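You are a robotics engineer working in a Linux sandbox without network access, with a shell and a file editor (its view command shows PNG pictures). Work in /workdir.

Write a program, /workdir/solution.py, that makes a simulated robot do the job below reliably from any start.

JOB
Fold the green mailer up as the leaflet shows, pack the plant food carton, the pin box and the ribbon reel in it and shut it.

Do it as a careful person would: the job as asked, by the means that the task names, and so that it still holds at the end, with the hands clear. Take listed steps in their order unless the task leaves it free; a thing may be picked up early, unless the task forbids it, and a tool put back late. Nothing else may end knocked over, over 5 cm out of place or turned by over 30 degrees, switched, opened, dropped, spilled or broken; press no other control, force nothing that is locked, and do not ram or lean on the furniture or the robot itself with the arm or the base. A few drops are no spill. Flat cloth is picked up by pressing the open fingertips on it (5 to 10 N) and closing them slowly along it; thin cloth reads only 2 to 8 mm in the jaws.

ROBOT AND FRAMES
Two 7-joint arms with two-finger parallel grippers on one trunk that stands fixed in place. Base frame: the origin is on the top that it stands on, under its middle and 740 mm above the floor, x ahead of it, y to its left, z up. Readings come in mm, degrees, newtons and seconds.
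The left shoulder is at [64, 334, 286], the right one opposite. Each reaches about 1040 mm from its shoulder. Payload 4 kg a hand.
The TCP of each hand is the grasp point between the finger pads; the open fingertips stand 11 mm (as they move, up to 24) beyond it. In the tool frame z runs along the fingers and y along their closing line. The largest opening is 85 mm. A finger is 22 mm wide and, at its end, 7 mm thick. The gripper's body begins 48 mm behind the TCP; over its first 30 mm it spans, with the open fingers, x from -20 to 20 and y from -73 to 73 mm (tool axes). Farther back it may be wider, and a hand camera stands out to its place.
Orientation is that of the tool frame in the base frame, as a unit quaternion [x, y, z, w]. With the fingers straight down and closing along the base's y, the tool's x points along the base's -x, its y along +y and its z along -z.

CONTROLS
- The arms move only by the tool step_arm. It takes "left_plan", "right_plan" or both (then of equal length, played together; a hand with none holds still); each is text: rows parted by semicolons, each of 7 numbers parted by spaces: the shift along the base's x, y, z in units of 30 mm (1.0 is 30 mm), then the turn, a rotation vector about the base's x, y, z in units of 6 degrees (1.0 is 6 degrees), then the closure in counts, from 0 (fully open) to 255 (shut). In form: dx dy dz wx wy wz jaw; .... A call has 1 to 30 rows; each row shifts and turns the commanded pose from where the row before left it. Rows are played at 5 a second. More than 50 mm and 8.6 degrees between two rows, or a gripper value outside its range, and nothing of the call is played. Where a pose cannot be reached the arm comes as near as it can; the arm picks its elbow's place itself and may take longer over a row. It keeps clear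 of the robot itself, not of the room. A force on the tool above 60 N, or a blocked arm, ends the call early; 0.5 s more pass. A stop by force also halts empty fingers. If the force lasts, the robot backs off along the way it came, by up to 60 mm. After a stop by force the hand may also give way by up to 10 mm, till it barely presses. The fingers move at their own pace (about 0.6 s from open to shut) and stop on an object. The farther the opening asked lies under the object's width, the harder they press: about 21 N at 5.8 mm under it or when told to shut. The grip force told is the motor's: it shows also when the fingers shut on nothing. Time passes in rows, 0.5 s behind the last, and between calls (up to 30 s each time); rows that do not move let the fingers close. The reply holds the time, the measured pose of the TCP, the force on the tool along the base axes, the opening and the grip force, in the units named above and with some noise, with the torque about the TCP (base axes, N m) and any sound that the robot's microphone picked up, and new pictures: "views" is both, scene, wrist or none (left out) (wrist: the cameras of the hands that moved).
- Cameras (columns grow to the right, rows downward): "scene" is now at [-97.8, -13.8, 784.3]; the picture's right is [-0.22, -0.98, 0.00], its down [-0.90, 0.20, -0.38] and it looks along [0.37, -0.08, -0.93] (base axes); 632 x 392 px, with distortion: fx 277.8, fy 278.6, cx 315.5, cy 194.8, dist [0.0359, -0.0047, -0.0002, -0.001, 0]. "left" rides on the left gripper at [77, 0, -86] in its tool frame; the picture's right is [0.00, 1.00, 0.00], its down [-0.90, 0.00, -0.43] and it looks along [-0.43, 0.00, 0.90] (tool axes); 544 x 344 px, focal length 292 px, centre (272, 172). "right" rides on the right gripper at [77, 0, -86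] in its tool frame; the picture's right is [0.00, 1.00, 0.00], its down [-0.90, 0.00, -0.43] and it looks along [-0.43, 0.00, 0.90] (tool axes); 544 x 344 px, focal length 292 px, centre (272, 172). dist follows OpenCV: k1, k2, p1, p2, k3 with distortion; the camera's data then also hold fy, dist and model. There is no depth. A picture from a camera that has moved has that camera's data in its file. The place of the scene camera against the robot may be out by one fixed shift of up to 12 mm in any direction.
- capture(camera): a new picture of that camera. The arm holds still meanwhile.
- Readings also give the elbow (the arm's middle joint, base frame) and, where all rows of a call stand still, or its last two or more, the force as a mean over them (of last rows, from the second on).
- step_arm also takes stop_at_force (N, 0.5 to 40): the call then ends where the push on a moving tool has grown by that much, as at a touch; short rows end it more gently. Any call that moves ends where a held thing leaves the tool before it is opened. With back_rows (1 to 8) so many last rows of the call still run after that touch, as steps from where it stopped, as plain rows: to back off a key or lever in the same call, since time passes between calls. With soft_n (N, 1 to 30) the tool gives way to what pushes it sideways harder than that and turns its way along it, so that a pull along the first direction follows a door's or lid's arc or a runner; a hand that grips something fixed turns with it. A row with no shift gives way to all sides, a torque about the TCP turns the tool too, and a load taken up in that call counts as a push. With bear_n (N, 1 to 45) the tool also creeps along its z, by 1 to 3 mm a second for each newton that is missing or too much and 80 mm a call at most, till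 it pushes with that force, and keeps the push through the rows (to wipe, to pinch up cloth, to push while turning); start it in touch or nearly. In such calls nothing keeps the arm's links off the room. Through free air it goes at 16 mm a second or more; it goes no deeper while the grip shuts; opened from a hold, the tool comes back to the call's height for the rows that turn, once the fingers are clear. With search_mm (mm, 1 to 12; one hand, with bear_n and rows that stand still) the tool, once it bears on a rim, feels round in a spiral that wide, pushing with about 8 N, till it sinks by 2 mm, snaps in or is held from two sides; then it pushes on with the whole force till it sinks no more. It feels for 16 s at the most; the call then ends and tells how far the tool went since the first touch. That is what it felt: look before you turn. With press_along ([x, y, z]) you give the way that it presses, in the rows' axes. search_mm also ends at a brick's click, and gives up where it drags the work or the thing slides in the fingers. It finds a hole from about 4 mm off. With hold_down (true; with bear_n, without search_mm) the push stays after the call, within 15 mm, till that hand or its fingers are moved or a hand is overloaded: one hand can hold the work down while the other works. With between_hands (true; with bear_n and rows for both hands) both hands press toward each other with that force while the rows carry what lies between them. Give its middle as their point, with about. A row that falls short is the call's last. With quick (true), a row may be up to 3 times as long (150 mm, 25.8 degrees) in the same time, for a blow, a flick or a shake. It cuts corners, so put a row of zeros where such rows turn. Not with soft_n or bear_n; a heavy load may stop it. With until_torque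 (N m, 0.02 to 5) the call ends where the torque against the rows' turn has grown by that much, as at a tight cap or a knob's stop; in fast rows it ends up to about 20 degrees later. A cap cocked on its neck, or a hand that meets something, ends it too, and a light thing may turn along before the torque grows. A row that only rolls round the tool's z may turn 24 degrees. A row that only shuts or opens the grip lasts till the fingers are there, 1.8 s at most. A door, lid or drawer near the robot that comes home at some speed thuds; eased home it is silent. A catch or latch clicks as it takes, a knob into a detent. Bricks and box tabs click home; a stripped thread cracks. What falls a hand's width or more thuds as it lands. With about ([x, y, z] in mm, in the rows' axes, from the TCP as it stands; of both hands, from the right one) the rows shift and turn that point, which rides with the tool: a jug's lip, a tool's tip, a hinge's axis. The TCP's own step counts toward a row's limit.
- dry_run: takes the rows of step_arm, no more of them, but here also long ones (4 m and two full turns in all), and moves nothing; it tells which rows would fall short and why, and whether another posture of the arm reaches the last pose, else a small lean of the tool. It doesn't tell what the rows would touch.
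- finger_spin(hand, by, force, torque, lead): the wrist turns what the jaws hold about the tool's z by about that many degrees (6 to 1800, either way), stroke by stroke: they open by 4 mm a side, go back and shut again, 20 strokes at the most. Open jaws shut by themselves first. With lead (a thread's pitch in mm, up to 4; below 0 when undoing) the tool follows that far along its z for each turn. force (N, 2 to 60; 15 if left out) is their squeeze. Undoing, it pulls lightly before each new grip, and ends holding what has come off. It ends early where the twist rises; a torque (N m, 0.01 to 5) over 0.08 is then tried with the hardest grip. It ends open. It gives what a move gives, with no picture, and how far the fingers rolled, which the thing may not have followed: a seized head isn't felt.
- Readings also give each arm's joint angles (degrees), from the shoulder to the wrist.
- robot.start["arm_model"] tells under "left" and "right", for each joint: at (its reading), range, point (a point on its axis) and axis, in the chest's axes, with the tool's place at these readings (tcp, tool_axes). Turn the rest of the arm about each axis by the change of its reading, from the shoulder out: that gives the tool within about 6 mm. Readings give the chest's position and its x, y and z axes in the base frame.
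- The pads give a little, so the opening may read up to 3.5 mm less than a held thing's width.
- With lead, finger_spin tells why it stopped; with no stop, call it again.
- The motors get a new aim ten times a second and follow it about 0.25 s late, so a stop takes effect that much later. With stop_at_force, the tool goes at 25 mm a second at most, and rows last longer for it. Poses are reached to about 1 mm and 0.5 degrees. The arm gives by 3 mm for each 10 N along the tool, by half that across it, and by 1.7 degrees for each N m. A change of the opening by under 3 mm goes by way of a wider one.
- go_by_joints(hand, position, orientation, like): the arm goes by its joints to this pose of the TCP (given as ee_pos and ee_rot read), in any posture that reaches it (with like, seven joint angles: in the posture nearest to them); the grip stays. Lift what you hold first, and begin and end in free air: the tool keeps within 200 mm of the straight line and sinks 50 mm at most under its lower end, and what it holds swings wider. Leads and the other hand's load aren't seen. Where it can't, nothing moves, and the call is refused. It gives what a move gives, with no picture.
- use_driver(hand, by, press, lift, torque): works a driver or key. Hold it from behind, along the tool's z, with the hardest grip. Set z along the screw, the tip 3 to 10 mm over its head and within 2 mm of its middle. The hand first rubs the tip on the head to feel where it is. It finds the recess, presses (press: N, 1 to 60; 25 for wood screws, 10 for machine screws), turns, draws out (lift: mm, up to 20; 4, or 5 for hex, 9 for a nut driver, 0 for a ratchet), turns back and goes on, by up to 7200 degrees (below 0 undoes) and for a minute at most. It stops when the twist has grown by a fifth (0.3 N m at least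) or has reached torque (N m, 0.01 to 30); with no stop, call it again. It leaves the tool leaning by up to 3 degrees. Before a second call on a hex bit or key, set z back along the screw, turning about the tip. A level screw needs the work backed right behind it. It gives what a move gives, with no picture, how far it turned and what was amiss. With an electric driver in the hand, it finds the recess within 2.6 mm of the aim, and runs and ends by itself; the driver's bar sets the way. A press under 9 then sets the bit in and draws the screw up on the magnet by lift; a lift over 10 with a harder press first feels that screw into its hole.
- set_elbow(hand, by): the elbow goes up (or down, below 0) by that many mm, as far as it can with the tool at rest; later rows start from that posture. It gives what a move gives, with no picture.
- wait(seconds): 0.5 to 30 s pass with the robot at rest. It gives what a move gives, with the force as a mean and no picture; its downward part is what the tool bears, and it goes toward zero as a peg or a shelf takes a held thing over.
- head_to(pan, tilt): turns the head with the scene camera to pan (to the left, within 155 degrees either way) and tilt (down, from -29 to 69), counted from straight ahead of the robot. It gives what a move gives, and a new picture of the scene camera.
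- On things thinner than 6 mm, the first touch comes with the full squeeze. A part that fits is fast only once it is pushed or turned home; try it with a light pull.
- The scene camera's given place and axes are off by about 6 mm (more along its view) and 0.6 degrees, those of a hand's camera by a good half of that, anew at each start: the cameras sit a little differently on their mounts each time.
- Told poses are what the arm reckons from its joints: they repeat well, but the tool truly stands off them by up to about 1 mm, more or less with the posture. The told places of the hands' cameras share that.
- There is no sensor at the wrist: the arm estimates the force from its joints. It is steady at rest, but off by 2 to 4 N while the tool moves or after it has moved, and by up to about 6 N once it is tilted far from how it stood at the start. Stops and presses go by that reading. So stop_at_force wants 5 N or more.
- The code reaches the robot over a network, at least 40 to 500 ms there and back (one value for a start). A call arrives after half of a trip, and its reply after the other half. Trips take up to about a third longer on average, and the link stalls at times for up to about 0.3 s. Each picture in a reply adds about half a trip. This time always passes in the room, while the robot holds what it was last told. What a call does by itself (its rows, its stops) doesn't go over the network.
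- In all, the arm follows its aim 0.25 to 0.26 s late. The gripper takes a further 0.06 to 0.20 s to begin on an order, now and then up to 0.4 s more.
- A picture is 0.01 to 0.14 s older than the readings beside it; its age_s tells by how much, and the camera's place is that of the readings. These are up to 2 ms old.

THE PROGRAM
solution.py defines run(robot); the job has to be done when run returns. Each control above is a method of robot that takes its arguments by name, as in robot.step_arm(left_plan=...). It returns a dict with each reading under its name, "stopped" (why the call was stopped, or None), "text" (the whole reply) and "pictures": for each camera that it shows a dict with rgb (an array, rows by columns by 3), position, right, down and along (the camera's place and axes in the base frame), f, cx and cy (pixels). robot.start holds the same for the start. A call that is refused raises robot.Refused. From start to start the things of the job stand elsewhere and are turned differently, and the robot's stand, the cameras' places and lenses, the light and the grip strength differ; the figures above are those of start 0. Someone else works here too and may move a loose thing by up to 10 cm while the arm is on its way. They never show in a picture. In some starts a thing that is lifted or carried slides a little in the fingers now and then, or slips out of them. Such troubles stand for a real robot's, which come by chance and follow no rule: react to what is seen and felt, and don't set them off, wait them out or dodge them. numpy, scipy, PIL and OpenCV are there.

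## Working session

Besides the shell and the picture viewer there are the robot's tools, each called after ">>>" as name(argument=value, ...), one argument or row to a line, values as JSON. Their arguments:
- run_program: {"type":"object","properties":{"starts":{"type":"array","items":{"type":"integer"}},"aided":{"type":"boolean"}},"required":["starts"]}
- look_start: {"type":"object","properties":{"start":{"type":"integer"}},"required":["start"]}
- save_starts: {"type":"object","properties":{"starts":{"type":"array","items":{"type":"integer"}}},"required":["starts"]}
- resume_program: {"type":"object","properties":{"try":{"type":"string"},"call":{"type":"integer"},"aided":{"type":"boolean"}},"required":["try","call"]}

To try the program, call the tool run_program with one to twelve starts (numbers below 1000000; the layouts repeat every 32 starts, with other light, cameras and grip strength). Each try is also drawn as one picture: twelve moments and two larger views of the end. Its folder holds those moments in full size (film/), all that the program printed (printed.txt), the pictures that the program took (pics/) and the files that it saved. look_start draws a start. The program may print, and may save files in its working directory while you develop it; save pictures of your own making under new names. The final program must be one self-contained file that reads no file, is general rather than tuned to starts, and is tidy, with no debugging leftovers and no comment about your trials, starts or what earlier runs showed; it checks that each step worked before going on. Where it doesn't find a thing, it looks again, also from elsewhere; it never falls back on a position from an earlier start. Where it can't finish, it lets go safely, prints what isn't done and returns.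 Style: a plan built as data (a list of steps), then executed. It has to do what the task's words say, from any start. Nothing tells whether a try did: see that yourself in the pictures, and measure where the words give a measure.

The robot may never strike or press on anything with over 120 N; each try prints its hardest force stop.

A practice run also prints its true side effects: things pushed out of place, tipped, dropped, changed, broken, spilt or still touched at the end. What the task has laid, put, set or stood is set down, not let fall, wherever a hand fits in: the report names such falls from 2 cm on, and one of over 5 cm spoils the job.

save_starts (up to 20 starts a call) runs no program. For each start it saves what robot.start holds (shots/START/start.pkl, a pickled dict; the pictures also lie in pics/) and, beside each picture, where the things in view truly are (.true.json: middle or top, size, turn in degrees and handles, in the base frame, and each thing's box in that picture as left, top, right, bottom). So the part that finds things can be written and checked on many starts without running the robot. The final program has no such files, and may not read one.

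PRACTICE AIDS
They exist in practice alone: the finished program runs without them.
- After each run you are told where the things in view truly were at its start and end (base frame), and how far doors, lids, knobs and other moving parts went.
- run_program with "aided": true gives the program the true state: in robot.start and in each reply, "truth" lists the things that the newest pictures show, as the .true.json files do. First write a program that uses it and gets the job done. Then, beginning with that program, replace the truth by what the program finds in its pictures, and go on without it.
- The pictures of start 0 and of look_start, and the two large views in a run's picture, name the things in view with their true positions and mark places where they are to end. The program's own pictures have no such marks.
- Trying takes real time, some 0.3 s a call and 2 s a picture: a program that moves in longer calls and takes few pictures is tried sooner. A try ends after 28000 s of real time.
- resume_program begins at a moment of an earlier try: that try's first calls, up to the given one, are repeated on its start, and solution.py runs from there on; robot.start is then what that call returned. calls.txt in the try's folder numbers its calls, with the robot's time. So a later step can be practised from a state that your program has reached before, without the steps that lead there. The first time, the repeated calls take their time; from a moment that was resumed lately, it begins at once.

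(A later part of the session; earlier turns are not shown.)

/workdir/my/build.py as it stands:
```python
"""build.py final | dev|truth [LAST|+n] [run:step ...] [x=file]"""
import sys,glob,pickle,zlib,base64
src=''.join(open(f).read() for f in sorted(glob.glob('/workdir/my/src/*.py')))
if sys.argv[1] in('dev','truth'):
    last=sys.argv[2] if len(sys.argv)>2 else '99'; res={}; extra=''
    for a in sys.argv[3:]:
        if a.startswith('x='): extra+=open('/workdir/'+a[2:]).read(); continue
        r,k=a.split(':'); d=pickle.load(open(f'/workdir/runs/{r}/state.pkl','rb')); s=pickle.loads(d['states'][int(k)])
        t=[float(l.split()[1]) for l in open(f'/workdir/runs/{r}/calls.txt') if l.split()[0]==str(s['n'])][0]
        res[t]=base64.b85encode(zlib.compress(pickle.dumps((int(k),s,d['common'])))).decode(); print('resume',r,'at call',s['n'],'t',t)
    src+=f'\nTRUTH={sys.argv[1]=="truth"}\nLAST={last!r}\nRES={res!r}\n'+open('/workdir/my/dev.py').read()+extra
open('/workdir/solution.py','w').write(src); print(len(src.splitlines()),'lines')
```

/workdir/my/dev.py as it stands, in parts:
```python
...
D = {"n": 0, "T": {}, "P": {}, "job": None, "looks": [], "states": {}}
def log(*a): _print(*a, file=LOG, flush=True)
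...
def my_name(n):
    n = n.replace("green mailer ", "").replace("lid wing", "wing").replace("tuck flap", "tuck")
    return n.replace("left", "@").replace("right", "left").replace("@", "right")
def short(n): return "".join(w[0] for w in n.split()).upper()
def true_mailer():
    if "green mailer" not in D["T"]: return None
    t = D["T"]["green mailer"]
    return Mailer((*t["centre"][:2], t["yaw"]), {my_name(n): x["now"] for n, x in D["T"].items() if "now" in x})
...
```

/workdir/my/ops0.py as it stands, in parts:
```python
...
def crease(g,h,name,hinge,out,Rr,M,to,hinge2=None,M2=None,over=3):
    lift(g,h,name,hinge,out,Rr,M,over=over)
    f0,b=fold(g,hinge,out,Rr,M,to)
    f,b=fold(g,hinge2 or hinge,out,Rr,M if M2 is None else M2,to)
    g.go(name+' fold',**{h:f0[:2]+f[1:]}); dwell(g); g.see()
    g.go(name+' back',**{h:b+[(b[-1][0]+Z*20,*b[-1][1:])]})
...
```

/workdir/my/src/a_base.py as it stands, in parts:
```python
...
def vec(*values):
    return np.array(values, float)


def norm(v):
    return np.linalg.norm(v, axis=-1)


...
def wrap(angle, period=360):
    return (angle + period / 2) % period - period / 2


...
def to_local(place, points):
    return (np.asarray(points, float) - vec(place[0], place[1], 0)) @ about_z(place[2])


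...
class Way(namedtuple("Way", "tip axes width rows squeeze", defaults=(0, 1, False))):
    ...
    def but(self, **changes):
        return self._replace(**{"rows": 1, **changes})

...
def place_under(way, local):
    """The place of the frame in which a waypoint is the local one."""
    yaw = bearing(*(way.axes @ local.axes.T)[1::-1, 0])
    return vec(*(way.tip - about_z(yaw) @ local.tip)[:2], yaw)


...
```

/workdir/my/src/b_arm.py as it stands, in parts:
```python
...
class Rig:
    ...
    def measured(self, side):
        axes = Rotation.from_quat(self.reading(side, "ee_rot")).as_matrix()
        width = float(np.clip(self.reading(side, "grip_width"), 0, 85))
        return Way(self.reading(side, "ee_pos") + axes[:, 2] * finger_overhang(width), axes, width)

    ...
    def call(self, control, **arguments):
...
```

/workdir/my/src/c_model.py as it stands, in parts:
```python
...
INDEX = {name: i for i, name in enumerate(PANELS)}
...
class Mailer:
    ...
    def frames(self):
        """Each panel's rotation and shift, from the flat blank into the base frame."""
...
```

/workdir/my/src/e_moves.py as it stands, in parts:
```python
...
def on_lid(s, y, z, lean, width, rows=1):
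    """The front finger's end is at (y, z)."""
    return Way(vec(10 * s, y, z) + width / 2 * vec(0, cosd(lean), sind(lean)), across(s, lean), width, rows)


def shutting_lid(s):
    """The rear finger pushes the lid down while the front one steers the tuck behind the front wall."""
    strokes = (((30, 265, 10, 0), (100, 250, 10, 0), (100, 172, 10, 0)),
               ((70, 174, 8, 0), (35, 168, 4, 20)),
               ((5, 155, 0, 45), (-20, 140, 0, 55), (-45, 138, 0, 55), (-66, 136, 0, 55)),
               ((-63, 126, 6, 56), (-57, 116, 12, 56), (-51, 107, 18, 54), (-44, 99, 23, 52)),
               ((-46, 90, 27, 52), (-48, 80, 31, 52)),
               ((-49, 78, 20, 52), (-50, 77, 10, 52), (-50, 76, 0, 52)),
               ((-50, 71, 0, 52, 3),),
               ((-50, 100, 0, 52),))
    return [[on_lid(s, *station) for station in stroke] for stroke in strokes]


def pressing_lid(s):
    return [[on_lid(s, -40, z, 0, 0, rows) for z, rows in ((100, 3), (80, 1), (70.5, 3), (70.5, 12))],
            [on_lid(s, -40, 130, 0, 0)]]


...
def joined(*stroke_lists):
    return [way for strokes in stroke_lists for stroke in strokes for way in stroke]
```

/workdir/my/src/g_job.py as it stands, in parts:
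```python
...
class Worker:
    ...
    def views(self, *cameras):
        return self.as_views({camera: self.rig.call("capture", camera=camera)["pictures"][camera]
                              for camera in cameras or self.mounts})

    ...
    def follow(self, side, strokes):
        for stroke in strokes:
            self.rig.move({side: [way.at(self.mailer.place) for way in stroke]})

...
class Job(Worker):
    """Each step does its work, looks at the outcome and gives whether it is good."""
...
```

```bash
cd /workdir && cat my/dev.py; grep -n "class Rig" -A175 my/src/b_arm.py
```

```text
# ================================================================ development wrapper
import base64, pickle, time, traceback, zlib
LOG = open("log.txt", "w")
D = {"n": 0, "T": {}, "P": {}, "job": None, "looks": [], "states": {}}
def log(*a): _print(*a, file=LOG, flush=True)
def f3(v): return "(" + ",".join(str(int(round(x))) for x in v) + ")"
def my_name(n):
    n = n.replace("green mailer ", "").replace("lid wing", "wing").replace("tuck flap", "tuck")
    return n.replace("left", "@").replace("right", "left").replace("@", "right")
def short(n): return "".join(w[0] for w in n.split()).upper()
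def true_mailer():
    if "green mailer" not in D["T"]: return None
    t = D["T"]["green mailer"]
    return Mailer((*t["centre"][:2], t["yaw"]), {my_name(n): x["now"] for n, x in D["T"].items() if "now" in x})
def changes(reply):
    o = ""
    for t in reply.get("truth") or []:
        n = t["name"]; D["T"][n] = t
        if "now" in t: k, v = short(my_name(n)), vec(t["now"])
        elif "centre" in t: k, v = "@" + n.split()[0][:3], vec(*t["centre"], t.get("yaw", 0), t.get("tilt", 0))
        else: continue
        if np.abs(v - D["P"].get(k, 0)).max() > 1.9: o += f" {k}={f3(v)[1:-1]}"; D["P"][k] = v
    return o
_call = Rig.call
def call(self, control, **kw):
    reply = _call(self, control, **kw); D["n"] += 1; job = D["job"]; o = changes(reply)
    if control == "dry_run": log(D["n"], "DRY", reply.get("text", "")[:300].replace("\n", " ")); return reply
    D.setdefault("arm", []).append((D["n"], {k: v for k, v in reply.items() if k not in ("pictures", "truth", "text")}))
    if {"fold_side", "seat_sides"} & {f.name for f in traceback.extract_stack()} and (t := true_mailer()) and control != "capture":
        k = 1 if "left_plan" in kw else -1; a, b, c = np.cumsum([t[n] for n in SIDE_WALL[k]])
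        if c > 250: o = f" [{a:.1f} {b - a:.1f} {c - b:.1f} tabX {93.2 + 69 * cosd(a) + 7 * cosd(b) + 68 * cosd(c):.1f} z {1.5 + 69 * sind(a) + 7 * sind(b) + 68 * sind(c):.1f}]"
    if control != "capture":
        tag = "/".join(f.name for f in traceback.extract_stack()[:-2] if f.name not in ("play", "follow", "move", "<module>", "accomplish", "run", "main", "wrapped"))[-34:]
        s = f"{D['n']} t{reply['clock']:.0f} {tag}"
        for side, h in HAND.items():
            F = self.reading(side, "wrist_force") @ about_z(job.mailer.place[2]); m = self.measured(side).seen_from(job.mailer.place)
            if h + "_plan" in kw: s += f" | {h[0]} {f3(m.tip)} F{f3(F)} w{m.width:.0f}" + (f" ({m.width:.1f} g{self.reading(side, 'gripper_force'):.0f})" if 8 < m.width < 13 else "")
            elif kw.get("hand") == h: s += f" | {h[0]} J {f3(m.tip - self.aim[side].seen_from(job.mailer.place).tip)} q{f3(self.reading(side, 'joint angles'))} like{f3(kw['like'][::2])}"
            elif norm(F) > 7: s += f" | ({h[0]} F{f3(F)})"
        ex = {k: v for k, v in reply.items() if k not in self.robot.start and v and k not in ("truth", "pictures") and not any(w in k for w in ("allow a turn", "mean force", "so far", "stopped"))}
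        log(s, ">", o, (reply["stopped"] or "")[:200], str(ex)[:300] if ex else "")
    elif o: log(D["n"], "see", o)
    return reply
Rig.call = call
_fit = fit_mailer
def fit_mailer(mailer, views, *a, **k):
    before = (mailer.place.copy(), mailer.angles.copy(), mailer.doubt.copy()); share = _fit(mailer, views, *a, **k); t = true_mailer()
    D["looks"].append(dict(n=D["n"], before=before, true=t and (t.place, t.angles), views=[(v.camera, v.n, v.mount.copy(), v.arms) for v in views]))
    e = np.round([*(mailer.place - t.place)[:2], wrap(mailer.place[2] - t.place[2])], 1).tolist() if t else ""
    log(f"  FIT {share:.2f} {f3(mailer.place)} err{e}", " ".join(f"{short(n)}={mailer[n]:.0f}" + (f"/{t[n]:.0f}" if t else "") for n in PANELS if (abs(mailer[n] - t[n]) > 2.5 if t else abs(mailer[n] - D["P"].get(n, 0)) > 2.5)))
    D["P"].update({n: mailer[n] for n in PANELS if abs(mailer[n] - D["P"].get(n, 0)) > 2.5})
    if TRUTH and t and not k.get("calibrate"):
        mailer.place, mailer.angles = t.place.copy(), t.angles.copy(); return 1.0
    return share
_as_views = Worker.as_views
def as_views(self, pictures):
    views = _as_views(self, pictures)
    for i, v in enumerate(views): v.n = D["n"] - len(views) + 1 + i
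    return views
Worker.as_views = as_views
_tr = Worker.close_on
def close_on(self, good, side, grip):
    log("  GRASP", good.name, HAND[side], f3(grip.tip), f3(to_polar(side, grip))); return _tr(self, good, side, grip)
Worker.close_on = close_on
_find = find_good
def find_good(good, views, *a):
    p = _find(good, views, *a); t = D["T"].get(good.name)
    log("  GOOD", good.name, None if p is None else f3(p), t and f3([*t["centre"][:2], t["yaw"]]))
    return p
find_good = find_good
def state(job):
    return dict(n=D["n"], aim={s: tuple(w) for s, w in job.rig.aim.items()}, mounts=job.mounts, mailer=job.mailer.__dict__,
                lying={g.name: p for g, p in job.lying.items()}, holds=job.holds, station=job.station, T=D["T"])
def run(robot):
    job = D["job"] = Job(robot); first = 0; changes(robot.start)
    if RES:
        first, s, c = pickle.loads(zlib.decompress(base64.b85decode(RES[min(RES, key=lambda t: abs(t - robot.start["clock"]))])))
        D["n"], D["T"] = s["n"], s["T"]; job.rig.aim = {k: Way(*w) for k, w in s["aim"].items()}; job.mailer.__dict__ = s["mailer"]
        job.mounts, job.holds, job.station = s["mounts"], s["holds"], s.get("station"); job.lying = {g: s["lying"][g.name] for g in GOODS if g.name in s["lying"]}
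        job.room = Room.__new__(Room); job.room.__dict__, job.stations, job.busy = c; job.route = Route(job.room, job.stations["middle"])
    try:
        for n, step in list(enumerate(PLAN))[first:int(LAST) + first * (LAST[0] == "+")]:
            D["states"][n] = pickle.dumps(state(job)); log(f"== {n} {step.title} (call {D['n']}, cpu {time.process_time():.0f})")
            if not job.accomplish(step):
                log("FAILED", n, step.title); job.give_up(); print("Not done:", step.title); return
        D["states"][n + 1] = pickle.dumps(state(job)); log("END", n + 1, D["n"], {k: np.round(v, 1).tolist() for k, v in job.mounts.items()})
    except Exception:
        log("CRASH", traceback.format_exc()); raise
    finally:
        pickle.dump(dict(arm=D.get("arm"), states=D["states"], looks=D["looks"], common=job.room and (job.room.__dict__, job.stations, job.busy)), open("state.pkl", "wb"))
_print = print
def print(*a): log("PRINT", *a); _print(*a)
92:class Rig:
93-    """Plays waypoints (base frame) on the robot and keeps track of where each hand is aimed."""
94-
95-    ROW_MM, ROW_DEGREES, MAX_ROWS = 30.0, 7.0, 30
96-    NEWTONS_PER_MM = 2.6
97-
98-    def __init__(self, robot):
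99-        self.robot = robot
100-        self.reply = robot.start
101-        self.aim = {side: self.measured(side) for side in HAND}
102-        self.clicks = 0
103-
104-    def reading(self, side, name):
105-        return np.array(self.reply[f"{HAND[side]}_{name}"], float)
106-
107-    def measured(self, side):
108-        axes = Rotation.from_quat(self.reading(side, "ee_rot")).as_matrix()
109-        width = float(np.clip(self.reading(side, "grip_width"), 0, 85))
110-        return Way(self.reading(side, "ee_pos") + axes[:, 2] * finger_overhang(width), axes, width)
111-
112-    def body(self, side):
113-        return Arm(side, [self.measured(side)], self.reading(side, "elbow")).balls()[0]
114-
115-    def roll(self, side):
116-        return -side * self.reading(side, "joint angles")[6]
117-
118-    def resync(self, side):
119-        """Take the measured pose for the aim; the jaws keep their order."""
120-        now, aim = self.measured(side), self.aim[side]
121-        self.aim[side] = aim.but(tip=now.tcp + now.axes[:, 2] * finger_overhang(aim.width), axes=now.axes)
122-
123-    def trim(self, side):
124-        """In free air a hand is where it is aimed, so the reckoned aim is drawn toward the reading."""
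125-        aim, now = self.aim[side], self.measured(side)
126-        self.aim[side] = aim.but(tip=aim.tip + 0.4 * (now.tcp - aim.tcp),
127-                                 axes=turn(0.4 * turn_between(aim.axes, now.axes)) @ aim.axes)
128-
129-    def call(self, control, **arguments):
130-        try:
131-            reply = getattr(self.robot, control)(**arguments)
132-        except self.robot.Refused as refusal:
133-            raise Trouble(f"{control} was refused: {refusal}") from refusal
134-        self.reply = {**self.reply, **reply}
135-        self.clicks += str(reply.get("heard")).count("click")
136-        return reply
137-
138-    def rows(self, start, ways, pace):
139-        """The waypoints cut into steps that fit a row."""
140-        steps = []
141-        for way in ways:
142-            shift, rotation = way.tcp - start.tcp, turn_between(start.axes, way.axes)
143-            count = max(way.rows, int(np.ceil(max(norm(shift) / (self.ROW_MM * pace),
144-                                                  norm(rotation) / min(self.ROW_DEGREES * pace, 8.3)))))
145-            for part in np.arange(1, count + 1) / count:
146-                axes = turn(rotation * part) @ start.axes
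147-                width = start.width + (way.width - start.width) * part
148-                tip = start.tcp + shift * part + axes[:, 2] * finger_overhang(width)
149-                steps.append(Way(tip, axes, width, 1, way.squeeze))
150-            start = way
151-        return steps
152-
153-    def plan_text(self, side, steps):
154-        rows = []
155-        for last, step in zip([self.aim[side]] + steps, steps):
156-            numbers = [*(step.tcp - last.tcp) / 30, *turn_between(last.axes, step.axes) / 6]
157-            jaw = 255 if step.squeeze else np.clip(255 - 3 * step.width, 0, 255)
158-            rows.append(" ".join(f"{number:.4f}" for number in numbers) + f" {jaw:.0f}")
159-        return ";".join(rows)
160-
161-    def in_step(self, paths, pace):
162-        """The rows of paths = {side: waypoints}; the hand that is done first waits."""
163-        steps = {side: self.rows(self.aim[side], ways, pace) for side, ways in paths.items()}
164-        count = max(map(len, steps.values()))
165-        return {side: rows + rows[-1:] * (count - len(rows)) for side, rows in steps.items()}
166-
167-    def crowding(self, paths, pace):
168-        """By how much the arms would come too near each other on these paths."""
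169-        return shortfall(gap(*(Arm(side, rows).balls() for side, rows in self.in_step(paths, pace).items())), 5).max()
170-
171-    def move(self, paths, pace=1.0, touch=None, resumes=8):
172-        """Move the hands along paths = {side: waypoints}. With touch (a force), stop where
173-        something is met. Gives whether the move ran to its end."""
174-        steps = self.in_step(paths, pace)
175-        for first in range(0, max(map(len, steps.values())), self.MAX_ROWS):
176-            part = {side: rows[first:first + self.MAX_ROWS] for side, rows in steps.items()}
177-            plans = {f"{HAND[side]}_plan": self.plan_text(side, rows) for side, rows in part.items()}
178-            reply = self.call("step_arm", **plans, **({"stop_at_force": touch} if touch else {}))
179-            self.aim.update({side: rows[-1] for side, rows in part.items()})
180-            if reply["stopped"]:
181-                left_over = {side: rows[first:] for side, rows in steps.items()}
182-                return self.after_stop(reply, left_over, pace, touch, resumes)
183-            if any("out of reach" in key for key in reply):
184-                for side in paths:
185-                    self.resync(side)
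186-                raise Trouble("a pose was out of reach")
187-        return True
188-
189-    def after_stop(self, reply, steps, pace, touch, resumes):
190-        """A stop takes both hands' aims back to where they are. Card that slips out from between
191-        open fingers is no reason to halt: such a move goes on, unless a click tells that it has done its work."""
192-        reason, paths = reply["stopped"], {side: [aim] for side, aim in self.aim.items() if side not in steps}
193-        for side in HAND:
194-            self.resync(side)
195-        if "left the tool" in reason and not any(self.aim[side].squeeze for side in HAND):
196-            row = int(reason.split("row ")[1].split()[0]) if "row " in reason else self.MAX_ROWS
197-            if resumes > 0 and "click" not in str(reply.get("heard")):
198-                paths.update({side: rows[row:] or rows[-1:] for side, rows in steps.items()})
199-            return not paths or resumes < 0 or self.move(paths, pace, touch, resumes - 1)
200-        if touch and "as was asked" in reason:
201-            return False
202-        raise Trouble(reason)
203-
204-    def can_reach(self, side, strokes):
205-        """Whether the robot itself finds that the hand can go along these strokes."""
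206-        most = self.MAX_ROWS // len(strokes)
207-        some = [ways[n] for ways in strokes for n in np.unique(np.linspace(0, len(ways) - 1, most).astype(int))]
208-        return "fall short" not in self.call("dry_run", **{f"{HAND[side]}_plan": self.plan_text(side, some)})["text"]
209-
210-    def take_posture(self, side, joints):
211-        """Rows let the elbow stray. Swing it to these joint angles, by steps so small that the hand keeps still."""
212-        now, aim = self.reading(side, "joint angles"), self.aim[side]
213-        if abs(joints[0] - now[0]) < 11:
214-            return
215-        with suppress(Trouble):
216-            for like in np.linspace(now, joints, 2 + int(abs(joints - now).max() / 30))[1:]:
217-                if self.call("go_by_joints", hand=HAND[side], position=aim.tcp.tolist(), like=like.tolist(),
218-                             orientation=Rotation.from_matrix(aim.axes).as_quat().tolist())["stopped"]:
219-                    return self.resync(side)
220-
221-    def pinch_lightly(self, side, width, force):
222-        """Set the jaws so that they close to under this width with less than this force."""
223-        for _ in range(5):
224-            too_hard, too_wide = self.reading(side, "gripper_force") - force, self.reading(side, "grip_width") - width
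225-            if max(too_hard, too_wide) < 0:
226-                return
227-            change = np.clip(too_hard / 6, 0, 0.7) + 1 / 3 if too_hard >= 0 else -np.clip(too_wide, 0, 0.7) - 1 / 3
228-            self.move({side: [self.aim[side].but(width=self.aim[side].width + change, rows=3)]})
229-
230-    def press(self, side, force):
231-        """Bear down with this force on what the hand rests on."""
232-        for _ in range(3):
233-            missing = force - self.reading(side, "wrist_force")[2]
234-            if abs(missing) < 4:
235-                return
236-            sink = np.clip(missing / self.NEWTONS_PER_MM, -5, 5)
237-            self.move({side: [self.aim[side].shifted(z=-sink, rows=2)]})
238-
239-
```

```bash
cd /workdir && grep -n "wing\|tuck\|lid" my/src/c_model.py | head -30; grep -n "class Good" -A45 my/src/c_model.py; grep -n "def place_under" -A8 my/src/*.py; cat runs/058*/solution.py; ls runs/058*
```

```text
22:    wing = [(82, 129), (102, 134), (122, 149), (141, 173), (141, 205), (82, 227)]
29:        "wing": ("lid", 82, wing)}
38:    "lid": Panel("back wall", (0, 125.6), (0, 1), mirrored((82, 125.6), (82, 235.2))),
39:    "tuck": Panel("lid", (0, 235.2), (0, 1), mirrored((77, 235.2), (77, 281), (72, 292), (61, 297))),
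128:class Good(namedtuple("Good", "name colour length width level")):
129-    """One of the things to pack, and the height at which it is to lie in the box.
130-    Its frame lies under its middle, X along its length."""
131-
132-    HEIGHT = 16.0
133-
134-    @property
135-    def is_round(self):
136-        return self.length == self.width
137-
138-    def turn_between(self, old, new):
139-        return 0.0 if self.is_round else wrap(new[2] - old[2], 180)
140-
141-    def has_moved(self, old, new, leeway):
142-        return norm(new[:2] - old[:2]) > leeway or abs(self.turn_between(old, new)) > 12
143-
144-    def rim(self):
145-        """Points round the coloured part of its top, and their outward directions."""
146-        if self.is_round:
147-            out = np.array([about_z(angle)[:, 0] for angle in range(0, 360, 12)])
148-            return 0.42 * self.width * out + self.HEIGHT * UP, out
149-        half = vec(self.length, self.width, 0) / 2
150-        sides = [(about_z(angle), t) for angle in range(0, 360, 90) for t in np.linspace(-0.85, 0.85, 9)]
151-        return (np.array([axes @ vec(1, t, 0) * half for axes, t in sides]) + self.HEIGHT * UP,
152-                np.array([axes[:, 0] for axes, _ in sides]))
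153-
154-    def top(self):
155-        return np.vstack([self.rim()[0] * vec(k, k, 1) for k in (0.45, 0.7, 0.92)])
156-
157-
158-GOODS = (Good("plant food carton", YELLOW, 100, 50, 3), Good("pin box", PURPLE, 85, 45, 19),
159-         Good("ribbon reel", PINK, 54, 54, 35))
160-
161-
my/src/a_base.py:124:def place_under(way, local):
my/src/a_base.py-125-    """The place of the frame in which a waypoint is the local one."""
my/src/a_base.py-126-    yaw = bearing(*(way.axes @ local.axes.T)[1::-1, 0])
my/src/a_base.py-127-    return vec(*(way.tip - about_z(yaw) @ local.tip)[:2], yaw)
my/src/a_base.py-128-
my/src/a_base.py-129-
my/src/a_base.py-130-def finger_overhang(width):
my/src/a_base.py-131-    """How far the fingers' ends stand beyond the TCP at this opening."""
my/src/a_base.py-132-    return np.sqrt(57.15 ** 2 - (np.clip(width, 0, 85) / 2 - 5) ** 2) - 32.1
def run(robot):
    T = {}
    for c in ("scene", "left", "right"):
        for t in robot.capture(camera=c)["truth"]:
            T[t["name"]] = t
    f = open("log.txt", "w")
    for n, t in T.items():
        print(n, t.get("centre"), t.get("yaw"), t.get("now"), t.get("tilt"), file=f)
    print({k: v for k, v in robot.start.items() if "ee_pos" in k or "force" in k or "width" in k or k == "stopped"}, file=f)
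calls.txt
film
film.png
log.txt
pics
printed.txt
solution.py
```

```bash
cd /workdir && cat > my/x5.py <<'EOF'

def tuck_line():
    T = {short(my_name(n)): x["now"] for n, x in D["T"].items() if "now" in x}
    t = true_mailer(); rot, sh = t.frames(); k = INDEX["tuck"]; f = INDEX["front wall"]
    p = lambda k, v: to_local(t.place, rot[k] @ v + sh[k])
    tip, cr, top = p(k, vec(0, 297, 1.5)), p(k, vec(0, 235.2, 1.5)), p(f, vec(0, -125.5, 1.5))
    e = to_local(D["job"].mailer.place, vec(*t.place[:2], 0))
    return " ".join(f"{k}={T.get(k)}" for k in ("FW", "BW", "L", "T")) + f" tip({tip[1]:.1f},{tip[2]:.1f}) crease({cr[1]:.0f},{cr[2]:.0f}) top({top[1]:.1f}) box({e[0]:.1f},{e[1]:.1f},{wrap(t.place[2] - D['job'].mailer.place[2]):.1f})"
_changes = changes
def changes(reply):
    _changes(reply)
    return tuck_line() if "green mailer" in D["T"] else ""
def run(robot):
    job = D["job"] = Job(robot)
    job.mailer.place = place_under(job.rig.measured(1), on_lid(1, 30, 265, 10, 0)); log(job.mailer.place)
    job.rig.aim[1] = job.rig.aim[1].but(width=0); job.rig.aim[-1] = job.rig.aim[-1].but(width=80)
    job.views()
    log({n: (x.get("centre"), x.get("now")) for n, x in D["T"].items()})
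    try:
        job.follow(1, [[w] for w in joined(shutting_lid(1))])
        job.follow(1, pressing_lid(1))
    except Trouble as e: log(e)
EOF
python3 my/build.py dev 99 x=my/x5.py
```

```text
2140 lines
```

>>> resume_program(
  try="runs/056_start3201",
  call=401,
  aided=true,
)

```text
start 3201: the program ran to its end; ended at 701 s after 25 calls; force stops 0; side effects: sample box left roll is still touched; picture: runs/059_start3201/film.png
truly, at the start (base frame, mm): green mailer middle [179.0, -11.0, 2.0], turned 101.0 degrees; green mailer inside top [175.0, -12.0, 3.0], turned 101.0 degrees; pin box middle [329.0, 94.0, 8.0], turned -80.0 degrees; ribbon reel middle [253.0, 281.0, 8.0], turned 44.0 degrees; green mailer right front ear middle [244.0, 119.0, 2.0], turned to -0.0 degrees (shut 90.0, open 0.0); green mailer front wall middle [268.0, 6.0, 2.0], turned to 0.0 degrees (shut 90.0, open 0.0); green mailer left front ear middle [289.0, -107.0, 2.0], turned to -0.0 degrees (shut 90.0, open 0.0); green mailer right outer wall middle [154.0, 114.0, 2.0], turned to -0.0 degrees (shut 90.0, open 0.0); green mailer left inner wall middle [218.0, -210.0, 2.0], turned to 0.0 degrees (shut 90.0, open 0.0); green mailer right wall top middle [147.0, 152.0, 2.0], turned to 0.0 degrees (shut 90.0, open 0.0); green mailer right inner wall middle [139.0, 188.0, 2.0], turned to 0.0 degrees (shut 90.0, open 0.0); green mailer left wall top middle [211.0, -174.0, 2.0], turned to 0.0 degrees (shut 90.0, open 0.0); green mailer left outer wall middle [203.0, -137.0, 2.0], turned to -0.0 degrees (shut 90.0, open 0.0)
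truly, at the end (base frame, mm): green mailer middle [242.0, 32.0, 2.0], turned 90.0 degrees; plant food carton middle [242.0, 31.0, 11.0], turned -180.0 degrees; green mailer inside top [238.0, 32.0, 3.0], turned 90.0 degrees; pin box middle [242.0, 31.0, 27.0], turned -180.0 degrees; ribbon reel middle [242.0, 31.0, 43.0], turned 45.0 degrees; green mailer left wall top middle [242.0, -57.0, 71.0], turned to 85.6 degrees (shut 90.0, open 0.0); green mailer left outer wall middle [242.0, -61.0, 36.0], turned to 90.3 degrees (shut 90.0, open 0.0); green mailer left inner wall middle [242.0, -54.0, 37.0], turned to 93.7 degrees (shut 90.0, open 0.0); green mailer left lid wing middle [232.0, -48.0, 44.0], turned to 93.8 degrees (shut 90.0, open 0.0); green mailer left front ear middle [275.0, -58.0, 36.0], turned to 90.2 degrees (shut 90.0, open 0.0); green mailer lid middle [233.0, 32.0, 70.0], turned to 96.6 degrees (shut 90.0, open 0.0); green mailer tuck flap middle [291.0, 32.0, 39.0], turned to 82.1 degrees (shut 90.0, open 0.0); green mailer front wall middle [300.0, 32.0, 36.0], turned to 86.2 degrees (shut 90.0, open 0.0); green mailer right wall top middle [242.0, 122.0, 71.0], turned to 87.0 degrees (shut 90.0, open 0.0); green mailer right lid wing middle [232.0, 112.0, 44.0], turned to 93.9 degrees (shut 90.0, open 0.0); green mailer right front ear middle [275.0, 122.0, 36.0], turned to 89.5 degrees (shut 90.0, open 0.0)
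truly, parts that move: green mailer right front ear turns from 90 (shut) to 0 (open) degrees: -0 at the start, -0 to 89.5 on the way, 89.5 at the end; green mailer front wall turns from 90 (shut) to 0 (open) degrees: 0 at the start, 0 to 86.3 on the way, 86.2 at the end; green mailer left front ear turns from 90 (shut) to 0 (open) degrees: -0 at the start, -0 to 90.3 on the way, 90.2 at the end; green mailer right outer wall turns from 90 (shut) to 0 (open) degrees: -0 at the start, -0 to 89.6 on the way, 89.6 at the end; green mailer left inner wall turns from 90 (shut) to 0 (open) degrees: 0 at the start, 0 to 93.9 on the way, 93.7 at the end; green mailer right wall top turns from 90 (shut) to 0 (open) degrees: 0 at the start, 0 to 87.4 on the way, 87 at the end; green mailer right inner wall turns from 90 (shut) to 0 (open) degrees: 0 at the start, 0 to 92.3 on the way, 92.3 at the end; green mailer left wall top turns from 90 (shut) to 0 (open) degrees: 0 at the start, 0 to 85.6 on the way, 85.6 at the end
```

```bash
cd /workdir && sed 's/^\([0-9]* t[0-9]*\) [^|]*|/\1/' runs/059*/log.txt | cut -c1-260
```

```text
[238.7768376  30.0333458  90.059934 ]
1 see FW=86.3 BW=83.7 L=1.5 T=40.4 tip(37.3,229.6) crease(73,179) top(-61.0) box(2.0,-2.2,-0.1)
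2 see FW=86.3 BW=83.7 L=1.5 T=40.4 tip(37.3,229.6) crease(73,179) top(-61.0) box(2.0,-2.2,-0.1)
3 see FW=86.3 BW=83.7 L=1.5 T=40.4 tip(37.3,229.6) crease(73,179) top(-61.0) box(2.0,-2.2,-0.1)
{'green mailer': ([241.0, 32.0, 2.0], None), 'plant food carton': ([243.0, 31.0, 11.0], None), 'green mailer inside': (None, None), 'pin box': ([243.0, 31.0, 27.0], None), 'ribbon reel': ([242.0, 31.0, 43.0], None), 'green mailer left wall top': ([242.0, -58.0
4 t674 l (10,30,264) F(2,0,0) w0 | (r F(-1,1,19)) > FW=86.3 BW=83.7 L=1.5 T=40.4 tip(37.3,229.6) crease(73,179) top(-61.0) box(2.0,-2.2,-0.1)  
5 t675 l (11,100,249) F(-2,-1,0) w0 | (r F(-1,1,19)) > FW=86.3 BW=83.7 L=1.5 T=40.4 tip(37.3,229.6) crease(73,179) top(-61.0) box(2.0,-2.2,-0.1)  
6 t676 l (10,100,171) F(-1,2,-1) w0 | (r F(-1,1,19)) > FW=86.3 BW=83.7 L=1.5 T=40.4 tip(37.3,229.6) crease(73,179) top(-61.0) box(2.0,-2.2,-0.1)  
7 t677 l (10,69,174) F(-3,3,0) w0 | (r F(-1,1,19)) > FW=86.3 BW=83.7 L=9.1 T=40.4 tip(16.4,224.7) crease(59,180) top(-61.0) box(2.0,-2.2,-0.1)  
8 t679 l (10,45,169) F(-1,3,0) w20 | (r F(-1,1,19)) > FW=86.3 BW=85.9 L=23.6 T=40.3 tip(-28.6,204.8) crease(25,174) top(-61.0) box(2.0,-2.2,-0.1)  
9 t680 l (10,26,155) F(-1,2,4) w46 | (r F(-1,1,19)) > FW=86.3 BW=90.9 L=33.1 T=40.3 tip(-65.4,178.2) crease(-6,161) top(-61.0) box(2.0,-2.2,-0.1)  
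10 t682 l (10,7,139) F(-1,2,0) w55 | (r F(-1,1,19)) > FW=86.3 BW=91.1 L=47.4 T=40.2 tip(-88.7,144.6) crease(-27,143) top(-61.0) box(2.0,-3.2,-0.1)  
11 t682 l (11,-18,138) F(0,4,0) w55 | (r F(0,1,19)) > FW=86.3 BW=91.1 L=51.2 T=40.1 tip(-93.3,135.0) crease(-32,138) top(-61.0) box(2.0,-3.2,-0.1)  
12 t683 l (10,-39,136) F(0,3,1) w55 | (r F(-1,1,19)) > FW=86.3 BW=91.1 L=51.2 T=42.5 tip(-93.1,132.4) crease(-32,138) top(-61.0) box(2.0,-3.2,-0.1)  
13 t685 l (10,-37,129) F(-1,-1,2) w57 | (r F(-1,1,18)) > FW=86.3 BW=91.1 L=51.3 T=58.7 tip(-89.3,115.2) crease(-32,137) top(-61.0) box(2.0,-3.2,-0.1)  
14 t685 l (10,-32,123) F(1,-2,3) w57 | (r F(-1,1,18)) > FW=86.3 BW=91.1 L=51.7 T=75.6 tip(-80.6,98.5) crease(-32,137) top(-61.0) box(2.0,-3.2,-0.1)  
15 t687 l (10,-27,117) F(-2,-4,3) w55 | (r F(-1,1,18)) > FW=86.3 BW=91.1 L=60.5 T=80.3 tip(-79.4,74.1) crease(-41,123) top(-61.0) box(2.0,-3.2,-0.1)  
16 t688 l (10,-23,110) F(0,-3,2) w53 | (r F(-1,1,18)) > FW=86.3 BW=91.1 L=64.0 T=93.4 tip(-66.9,59.2) crease(-44,117) top(-61.0) box(2.0,-3.2,-0.1)  
17 t689 l (10,-27,105) F(-1,-4,7) w54 | (r F(-1,1,18)) > FW=86.3 BW=91.1 L=65.6 T=93.7 tip(-66.2,55.7) crease(-45,114) top(-61.0) box(2.0,-3.2,-0.1)  
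18 t690 l (10,-28,94) F(0,-1,2) w53 | (r F(0,1,18)) > FW=86.3 BW=91.1 L=73.1 T=94.6 tip(-62.3,39.8) crease(-50,100) top(-61.0) box(2.0,-3.2,-0.1)  
19 t692 l (10,-26,87) F(-1,-1,2) w52 | (r F(-1,1,18)) > FW=86.3 BW=91.1 L=74.2 T=94.2 tip(-62.1,37.6) crease(-51,98) top(-61.0) box(2.0,-3.2,-0.1)  
20 t693 l (9,-25,82) F(-1,0,3) w52 | (r F(-1,1,18)) > FW=86.2 BW=91.1 L=81.0 T=92.1 tip(-59.6,24.2) crease(-53,86) top(-61.1) box(2.0,-3.2,-0.1)  
21 t694 l (10,-25,76) F(-2,1,2) w52 | (r F(-1,1,18)) > FW=86.2 BW=91.1 L=90.9 T=86.6 tip(-55.9,5.0) crease(-54,67) top(-61.1) box(2.0,-3.2,-0.1)  
22 t695 l (10,-24,71) F(-2,1,4) w52 | (r F(-1,2,18)) > FW=86.2 BW=91.1 L=95.8 T=82.7 tip(-54.1,-4.4) crease(-54,57) top(-61.1) box(2.0,-3.2,-0.1)  
23 t696 l (10,-25,99) F(0,0,-2) w52 | (r F(-1,1,18)) > FW=86.2 BW=91.1 L=95.8 T=82.7 tip(-54.1,-4.4) crease(-54,57) top(-61.1) box(2.0,-3.2,-0.1)  
24 t700 l (10,-41,70) F(-2,1,3) w0 | (r F(-1,1,18)) > FW=86.2 BW=91.1 L=96.5 T=82.1 tip(-53.8,-5.7) crease(-53,56) top(-61.1) box(2.0,-3.2,-0.1)  
25 t701 l (11,-40,130) F(0,0,-2) w0 | (r F(-1,1,18)) > FW=86.2 BW=91.1 L=96.6 T=82.1 tip(-53.7,-5.9) crease(-53,56) top(-61.1) box(2.0,-3.2,-0.1)  
```

```bash
cd /workdir && python3 - <<'EOF'
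s=open('my/x5.py').read()
s=s.replace('''    t = true_mailer(); rot''','''    t = true_mailer()
    def miss(b):
        t.angles[INDEX["back wall"]] = b; rot, sh = t.frames()
        return sum(norm(rot[INDEX[k]] @ vec(0, y, 1.5) + sh[INDEX[k]] - D["T"]["green mailer " + n]["centre"]) ** 2 for k, n, y in (("lid", "lid", 180.4), ("tuck", "tuck flap", 266)))
    T["BW"] = min(np.arange(78, 96, 0.25), key=miss); T["BW"] = f"{T['BW']:.1f}~{miss(T['BW']) ** 0.5:.1f}"
    rot''')
s=s.replace('''job.follow(1, [[w] for w in joined(shutting_lid(1))])''','''job.follow(1, shutting_lid(1))''')
s=s.replace('''    log({n: (x.get("centre"), x.get("now")) for n, x in D["T"].items()})\n''','')
open('my/x5.py','w').write(s)
EOF
python3 my/build.py dev 99 x=my/x5.py
cat > my/l5.sh <<'EOF'
sed 's/^\([0-9]* t[0-9]*\) [^|]*|/\1/' /workdir/runs/$1*/log.txt | grep -v "^[12] see" | cut -c1-230
EOF
```

```text
2144 lines
```

>>> resume_program(
  try="runs/056_start3201",
  call=401,
  aided=true,
)

```text
start 3201: the program ran to its end; ended at 692 s after 13 calls; force stops 0; side effects: sample box left roll is still touched; picture: runs/060_start3201/film.png
truly, at the start (base frame, mm): green mailer middle [179.0, -11.0, 2.0], turned 101.0 degrees; green mailer inside top [175.0, -12.0, 3.0], turned 101.0 degrees; pin box middle [329.0, 94.0, 8.0], turned -80.0 degrees; ribbon reel middle [253.0, 281.0, 8.0], turned 44.0 degrees; green mailer right front ear middle [244.0, 119.0, 2.0], turned to -0.0 degrees (shut 90.0, open 0.0); green mailer front wall middle [268.0, 6.0, 2.0], turned to 0.0 degrees (shut 90.0, open 0.0); green mailer left front ear middle [289.0, -107.0, 2.0], turned to -0.0 degrees (shut 90.0, open 0.0); green mailer right outer wall middle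 [154.0, 114.0, 2.0], turned to -0.0 degrees (shut 90.0, open 0.0); green mailer left inner wall middle [218.0, -210.0, 2.0], turned to 0.0 degrees (shut 90.0, open 0.0); green mailer right wall top middle [147.0, 152.0, 2.0], turned to 0.0 degrees (shut 90.0, open 0.0); green mailer right inner wall middle [139.0, 188.0, 2.0], turned to 0.0 degrees (shut 90.0, open 0.0); green mailer left wall top middle [211.0, -174.0, 2.0], turned to 0.0 degrees (shut 90.0, open 0.0); green mailer left outer wall middle [203.0, -137.0, 2.0], turned to -0.0 degrees (shut 90.0, open 0.0)
truly, at the end (base frame, mm): green mailer middle [243.0, 32.0, 2.0], turned 89.0 degrees; plant food carton middle [244.0, 32.0, 11.0], turned 179.0 degrees; green mailer inside top [239.0, 32.0, 3.0], turned 89.0 degrees; pin box middle [244.0, 32.0, 27.0], turned 179.0 degrees; ribbon reel middle [244.0, 31.0, 43.0], turned 44.0 degrees; green mailer left wall top middle [242.0, -57.0, 71.0], turned to 85.6 degrees (shut 90.0, open 0.0); green mailer left outer wall middle [242.0, -61.0, 36.0], turned to 90.1 degrees (shut 90.0, open 0.0); green mailer left inner wall middle [242.0, -54.0, 37.0], turned to 93.8 degrees (shut 90.0, open 0.0); green mailer left lid wing middle [233.0, -48.0, 45.0], turned to 93.8 degrees (shut 90.0, open 0.0); green mailer left front ear middle [275.0, -58.0, 36.0], turned to 90.2 degrees (shut 90.0, open 0.0); green mailer lid middle [234.0, 32.0, 70.0], turned to 96.4 degrees (shut 90.0, open 0.0); green mailer tuck flap middle [293.0, 32.0, 39.0], turned to 82.2 degrees (shut 90.0, open 0.0); green mailer front wall middle [302.0, 31.0, 36.0], turned to 86.2 degrees (shut 90.0, open 0.0); green mailer right wall top middle [245.0, 123.0, 71.0], turned to 87.0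 degrees (shut 90.0, open 0.0); green mailer right lid wing middle [235.0, 113.0, 44.0], turned to 93.9 degrees (shut 90.0, open 0.0); green mailer right front ear middle [278.0, 122.0, 36.0], turned to 89.5 degrees (shut 90.0, open 0.0)
truly, parts that move: green mailer right front ear turns from 90 (shut) to 0 (open) degrees: -0 at the start, -0 to 89.5 on the way, 89.5 at the end; green mailer front wall turns from 90 (shut) to 0 (open) degrees: 0 at the start, 0 to 86.3 on the way, 86.2 at the end; green mailer left front ear turns from 90 (shut) to 0 (open) degrees: -0 at the start, -0 to 90.2 on the way, 90.2 at the end; green mailer right outer wall turns from 90 (shut) to 0 (open) degrees: -0 at the start, -0 to -0 on the way, -0 at the end; green mailer left inner wall turns from 90 (shut) to 0 (open) degrees: 0 at the start, 0 to 93.8 on the way, 93.8 at the end; green mailer right wall top turns from 90 (shut) to 0 (open) degrees: 0 at the start, 0 to 87.3 on the way, 87 at the end; green mailer right inner wall turns from 90 (shut) to 0 (open) degrees: 0 at the start, 0 to 92.4 on the way, 92.4 at the end; green mailer left wall top turns from 90 (shut) to 0 (open) degrees: 0 at the start, 0 to 85.6 on the way, 85.6 at the end
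```

```bash
cd /workdir; sh my/l5.sh 060
```

```text
[238.7768376  30.0333458  90.059934 ]
3 see FW=86.3 BW=83.8~0.8 L=1.5 T=40.4 tip(37.1,229.6) crease(73,179) top(-61.0) box(2.0,-2.2,-0.1)
4 t675 l (10,100,171) F(-3,0,1) w0 | (r F(-1,1,19)) > FW=86.3 BW=83.8~0.8 L=1.5 T=40.4 tip(37.1,229.6) crease(73,179) top(-61.0) box(2.0,-2.2,-0.1)  
5 t676 l (10,45,168) F(-1,4,-1) w20 | (r F(-1,1,19)) > FW=86.3 BW=85.5~0.4 L=24.8 T=40.3 tip(-29.9,203.5) crease(24,173) top(-61.0) box(2.0,-2.2,-0.1)  
6 t678 l (11,-39,135) F(0,1,3) w56 | (r F(0,1,18)) > FW=86.3 BW=91.0~0.8 L=51.2 T=42.8 tip(-92.9,132.4) crease(-31,138) top(-61.0) box(2.0,-5.2,-1.1)  
7 t680 l (10,-24,110) F(0,-2,2) w54 | (r F(-1,1,19)) > FW=86.3 BW=83.5~1.5 L=64.6 T=93.4 tip(-58.2,73.8) crease(-29,128) top(-61.0) box(2.0,-5.2,-1.1)  
8 t681 l (10,-29,94) F(1,-3,2) w54 | (r F(-1,1,18)) > FW=86.3 BW=83.8~0.9 L=74.9 T=94.1 tip(-56.4,51.1) crease(-38,110) top(-61.0) box(2.0,-5.2,-1.1)  
9 t683 l (10,-25,76) F(0,0,4) w52 | (r F(0,1,18)) > FW=86.3 BW=84.0~1.0 L=90.2 T=87.1 tip(-54.7,20.2) crease(-45,81) top(-61.0) box(2.0,-4.2,-1.1)  
10 t685 l (10,-25,71) F(0,2,2) w52 | (r F(0,1,18)) > FW=86.3 BW=84.0~0.9 L=96.4 T=82.2 tip(-53.8,8.2) crease(-46,69) top(-61.0) box(2.0,-4.2,-1.1)  
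11 t686 l (10,-25,99) F(-2,1,-1) w52 | (r F(-1,1,18)) > FW=86.3 BW=84.0~0.9 L=96.4 T=82.2 tip(-53.8,8.2) crease(-46,69) top(-61.0) box(2.0,-4.2,-1.1)  
12 t691 l (10,-41,70) F(-1,2,2) w0 | (r F(-1,1,18)) > FW=86.2 BW=84.0~0.9 L=96.4 T=82.2 tip(-53.8,8.2) crease(-46,69) top(-61.1) box(2.0,-4.2,-1.1)  
13 t692 l (11,-40,130) F(-1,1,-1) w0 | (r F(-1,1,18)) > FW=86.2 BW=84.0~0.9 L=96.4 T=82.2 tip(-53.8,8.2) crease(-46,69) top(-61.1) box(2.0,-4.2,-1.1)  
```

```bash
cd /workdir && python3 - <<'EOF'
import sys; sys.path.insert(0,'/workdir/my'); from ed import *
sub('e','''((-63, 126, 6, 56), (-57, 116, 12, 56), (-51, 107, 18, 54), (-44, 99, 23, 52)),
               ((-46, 90, 27, 52), (-48, 80, 31, 52)),
               ((-49, 78, 20, 52),''','''((-63, 126, 6, 56), (-56, 116, 12, 56), (-47, 108, 18, 54), (-37, 101, 23, 52)),
               ((-37, 91, 27, 52), (-43, 81, 31, 52)),
               ((-48, 78, 20, 52),''')
s=open('my/x5.py').read()
s=s.replace('''log(job.mailer.place)''','''log(job.mailer.place); job.mailer.place[0] += OFF''').replace('def run(robot):','OFF = 5\ndef run(robot):')
s=s.replace('''    except Trouble as e: log(e)''','''        job.rig.call("wait", seconds=20)
    except Trouble as e: log(e)''')
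open('my/x5.py','w').write(s)
EOF
python3 my/build.py dev 99 x=my/x5.py
```

```text
2146 lines
```

>>> resume_program(
  try="runs/056_start3201",
  call=401,
  aided=true,
)

```text
start 3201: the program ran to its end; ended at 711 s after 14 calls; force stops 0; side effects: sample box left roll is still touched; picture: runs/061_start3201/film.png
truly, at the start (base frame, mm): green mailer middle [179.0, -11.0, 2.0], turned 101.0 degrees; green mailer inside top [175.0, -12.0, 3.0], turned 101.0 degrees; pin box middle [329.0, 94.0, 8.0], turned -80.0 degrees; ribbon reel middle [253.0, 281.0, 8.0], turned 44.0 degrees; green mailer right front ear middle [244.0, 119.0, 2.0], turned to -0.0 degrees (shut 90.0, open 0.0); green mailer front wall middle [268.0, 6.0, 2.0], turned to 0.0 degrees (shut 90.0, open 0.0); green mailer left front ear middle [289.0, -107.0, 2.0], turned to -0.0 degrees (shut 90.0, open 0.0); green mailer right outer wall middle [154.0, 114.0, 2.0], turned to -0.0 degrees (shut 90.0, open 0.0); green mailer left inner wall middle [218.0, -210.0, 2.0], turned to 0.0 degrees (shut 90.0, open 0.0); green mailer right wall top middle [147.0, 152.0, 2.0], turned to 0.0 degrees (shut 90.0, open 0.0); green mailer right inner wall middle [139.0, 188.0, 2.0], turned to 0.0 degrees (shut 90.0, open 0.0); green mailer left wall top middle [211.0, -174.0, 2.0], turned to 0.0 degrees (shut 90.0, open 0.0); green mailer left outer wall middle [203.0, -137.0, 2.0], turned to -0.0 degrees (shut 90.0, open 0.0)
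truly, at the end (base frame, mm): green mailer middle [247.0, 33.0, 2.0], turned 87.0 degrees; plant food carton middle [248.0, 32.0, 11.0], turned 177.0 degrees; green mailer inside top [243.0, 33.0, 3.0], turned 87.0 degrees; pin box middle [247.0, 32.0, 27.0], turned 177.0 degrees; ribbon reel middle [247.0, 31.0, 43.0], turned 42.0 degrees; green mailer left wall top middle [242.0, -57.0, 71.0], turned to 85.7 degrees (shut 90.0, open 0.0); green mailer left outer wall middle [242.0, -61.0, 36.0], turned to 90.1 degrees (shut 90.0, open 0.0); green mailer left inner wall middle [242.0, -53.0, 37.0], turned to 93.7 degrees (shut 90.0, open 0.0); green mailer left lid wing middle [233.0, -47.0, 44.0], turned to 93.8 degrees (shut 90.0, open 0.0); green mailer left front ear middle [276.0, -59.0, 36.0], turned to 90.2 degrees (shut 90.0, open 0.0); green mailer lid middle [238.0, 33.0, 70.0], turned to 96.5 degrees (shut 90.0, open 0.0); green mailer tuck flap middle [297.0, 30.0, 39.0], turned to 82.1 degrees (shut 90.0, open 0.0); green mailer front wall middle [306.0, 30.0, 36.0], turned to 86.2 degrees (shut 90.0, open 0.0); green mailer right wall top middle [252.0, 123.0, 71.0], turned to 86.9 degrees (shut 90.0, open 0.0); green mailer right lid wing middle [242.0, 113.0, 44.0], turned to 93.8 degrees (shut 90.0, open 0.0); green mailer right front ear middle [285.0, 121.0, 36.0], turned to 89.5 degrees (shut 90.0, open 0.0)
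truly, parts that move: green mailer right front ear turns from 90 (shut) to 0 (open) degrees: -0 at the start, -0 to 89.5 on the way, 89.5 at the end; green mailer front wall turns from 90 (shut) to 0 (open) degrees: 0 at the start, 0 to 86.3 on the way, 86.2 at the end; green mailer left front ear turns from 90 (shut) to 0 (open) degrees: -0 at the start, -0 to 90.2 on the way, 90.2 at the end; green mailer right outer wall turns from 90 (shut) to 0 (open) degrees: -0 at the start, -0 to -0 on the way, -0 at the end; green mailer left inner wall turns from 90 (shut) to 0 (open) degrees: 0 at the start, 0 to 93.8 on the way, 93.7 at the end; green mailer right wall top turns from 90 (shut) to 0 (open) degrees: 0 at the start, 0 to 87.3 on the way, 86.9 at the end; green mailer right inner wall turns from 90 (shut) to 0 (open) degrees: 0 at the start, 0 to 92.4 on the way, 92.4 at the end; green mailer left wall top turns from 90 (shut) to 0 (open) degrees: 0 at the start, 0 to 85.7 on the way, 85.7 at the end
```

```bash
cd /workdir && sh my/l5.sh 061; sed -i 's/^OFF = 5/OFF = -5/' my/x5.py; python3 my/build.py dev 99 x=my/x5.py
```

```text
[238.7768376  30.0333458  90.059934 ]
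3 see FW=86.3 BW=83.8~0.8 L=1.5 T=40.4 tip(37.1,229.6) crease(73,179) top(-61.0) box(2.0,2.8,-0.1)
4 t675 l (11,100,171) F(-3,0,0) w0 | (r F(-1,1,19)) > FW=86.3 BW=83.8~0.8 L=1.5 T=40.4 tip(37.1,229.6) crease(73,179) top(-61.0) box(2.0,2.8,-0.1)  
5 t676 l (10,45,168) F(0,4,1) w20 | (r F(-1,1,19)) > FW=86.3 BW=89.0~1.0 L=21.5 T=40.2 tip(-34.6,203.5) crease(19,173) top(-61.0) box(2.0,2.8,-0.1)  
6 t678 l (10,-39,135) F(-1,1,3) w56 | (r F(0,1,18)) > FW=86.3 BW=91.0~1.1 L=51.1 T=42.9 tip(-92.8,132.5) crease(-31,138) top(-61.0) box(3.0,-3.2,-3.1)  
7 t680 l (11,-17,112) F(2,-3,1) w54 | (r F(-1,1,19)) > FW=86.3 BW=83.5~0.5 L=61.7 T=103.0 tip(-48.6,75.3) crease(-26,133) top(-61.0) box(3.0,-3.2,-3.1)  
8 t681 l (10,-24,95) F(0,-2,3) w53 | (r F(-1,1,18)) > FW=86.3 BW=83.8~1.2 L=72.9 T=101.7 tip(-49.1,53.1) crease(-37,114) top(-61.0) box(3.0,-3.2,-3.1)  
9 t683 l (10,-26,77) F(-1,-1,2) w53 | (r F(-1,1,18)) > FW=86.3 BW=83.8~1.1 L=90.2 T=87.1 tip(-54.6,20.7) crease(-45,82) top(-61.0) box(3.0,-3.2,-3.1)  
10 t684 l (10,-25,72) F(-1,1,5) w53 | (r F(-1,1,18)) > FW=86.3 BW=84.0~0.8 L=94.7 T=83.6 tip(-54.1,11.5) crease(-46,73) top(-61.0) box(3.0,-3.2,-3.1)  
11 t685 l (10,-24,99) F(-1,2,-1) w53 | (r F(-1,1,18)) > FW=86.3 BW=84.0~0.8 L=94.7 T=83.6 tip(-54.1,11.5) crease(-46,73) top(-61.0) box(3.0,-3.2,-3.1)  
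12 t689 l (10,-41,70) F(-2,2,3) w0 | (r F(-1,1,18)) > FW=86.3 BW=83.8~0.9 L=96.7 T=82.0 tip(-53.7,8.1) crease(-46,69) top(-61.0) box(3.0,-3.2,-3.1)  
13 t690 l (10,-40,130) F(-1,0,-1) w0 | (r F(-1,1,18)) > FW=86.3 BW=83.8~0.9 L=96.7 T=82.0 tip(-53.7,8.1) crease(-46,69) top(-61.0) box(3.0,-3.2,-3.1)  
14 t711 (r F(-1,1,18)) > FW=86.2 BW=84.0~0.8 L=96.5 T=82.1 tip(-53.8,8.0) crease(-46,69) top(-61.1) box(3.0,-3.2,-3.1)  
2146 lines
```

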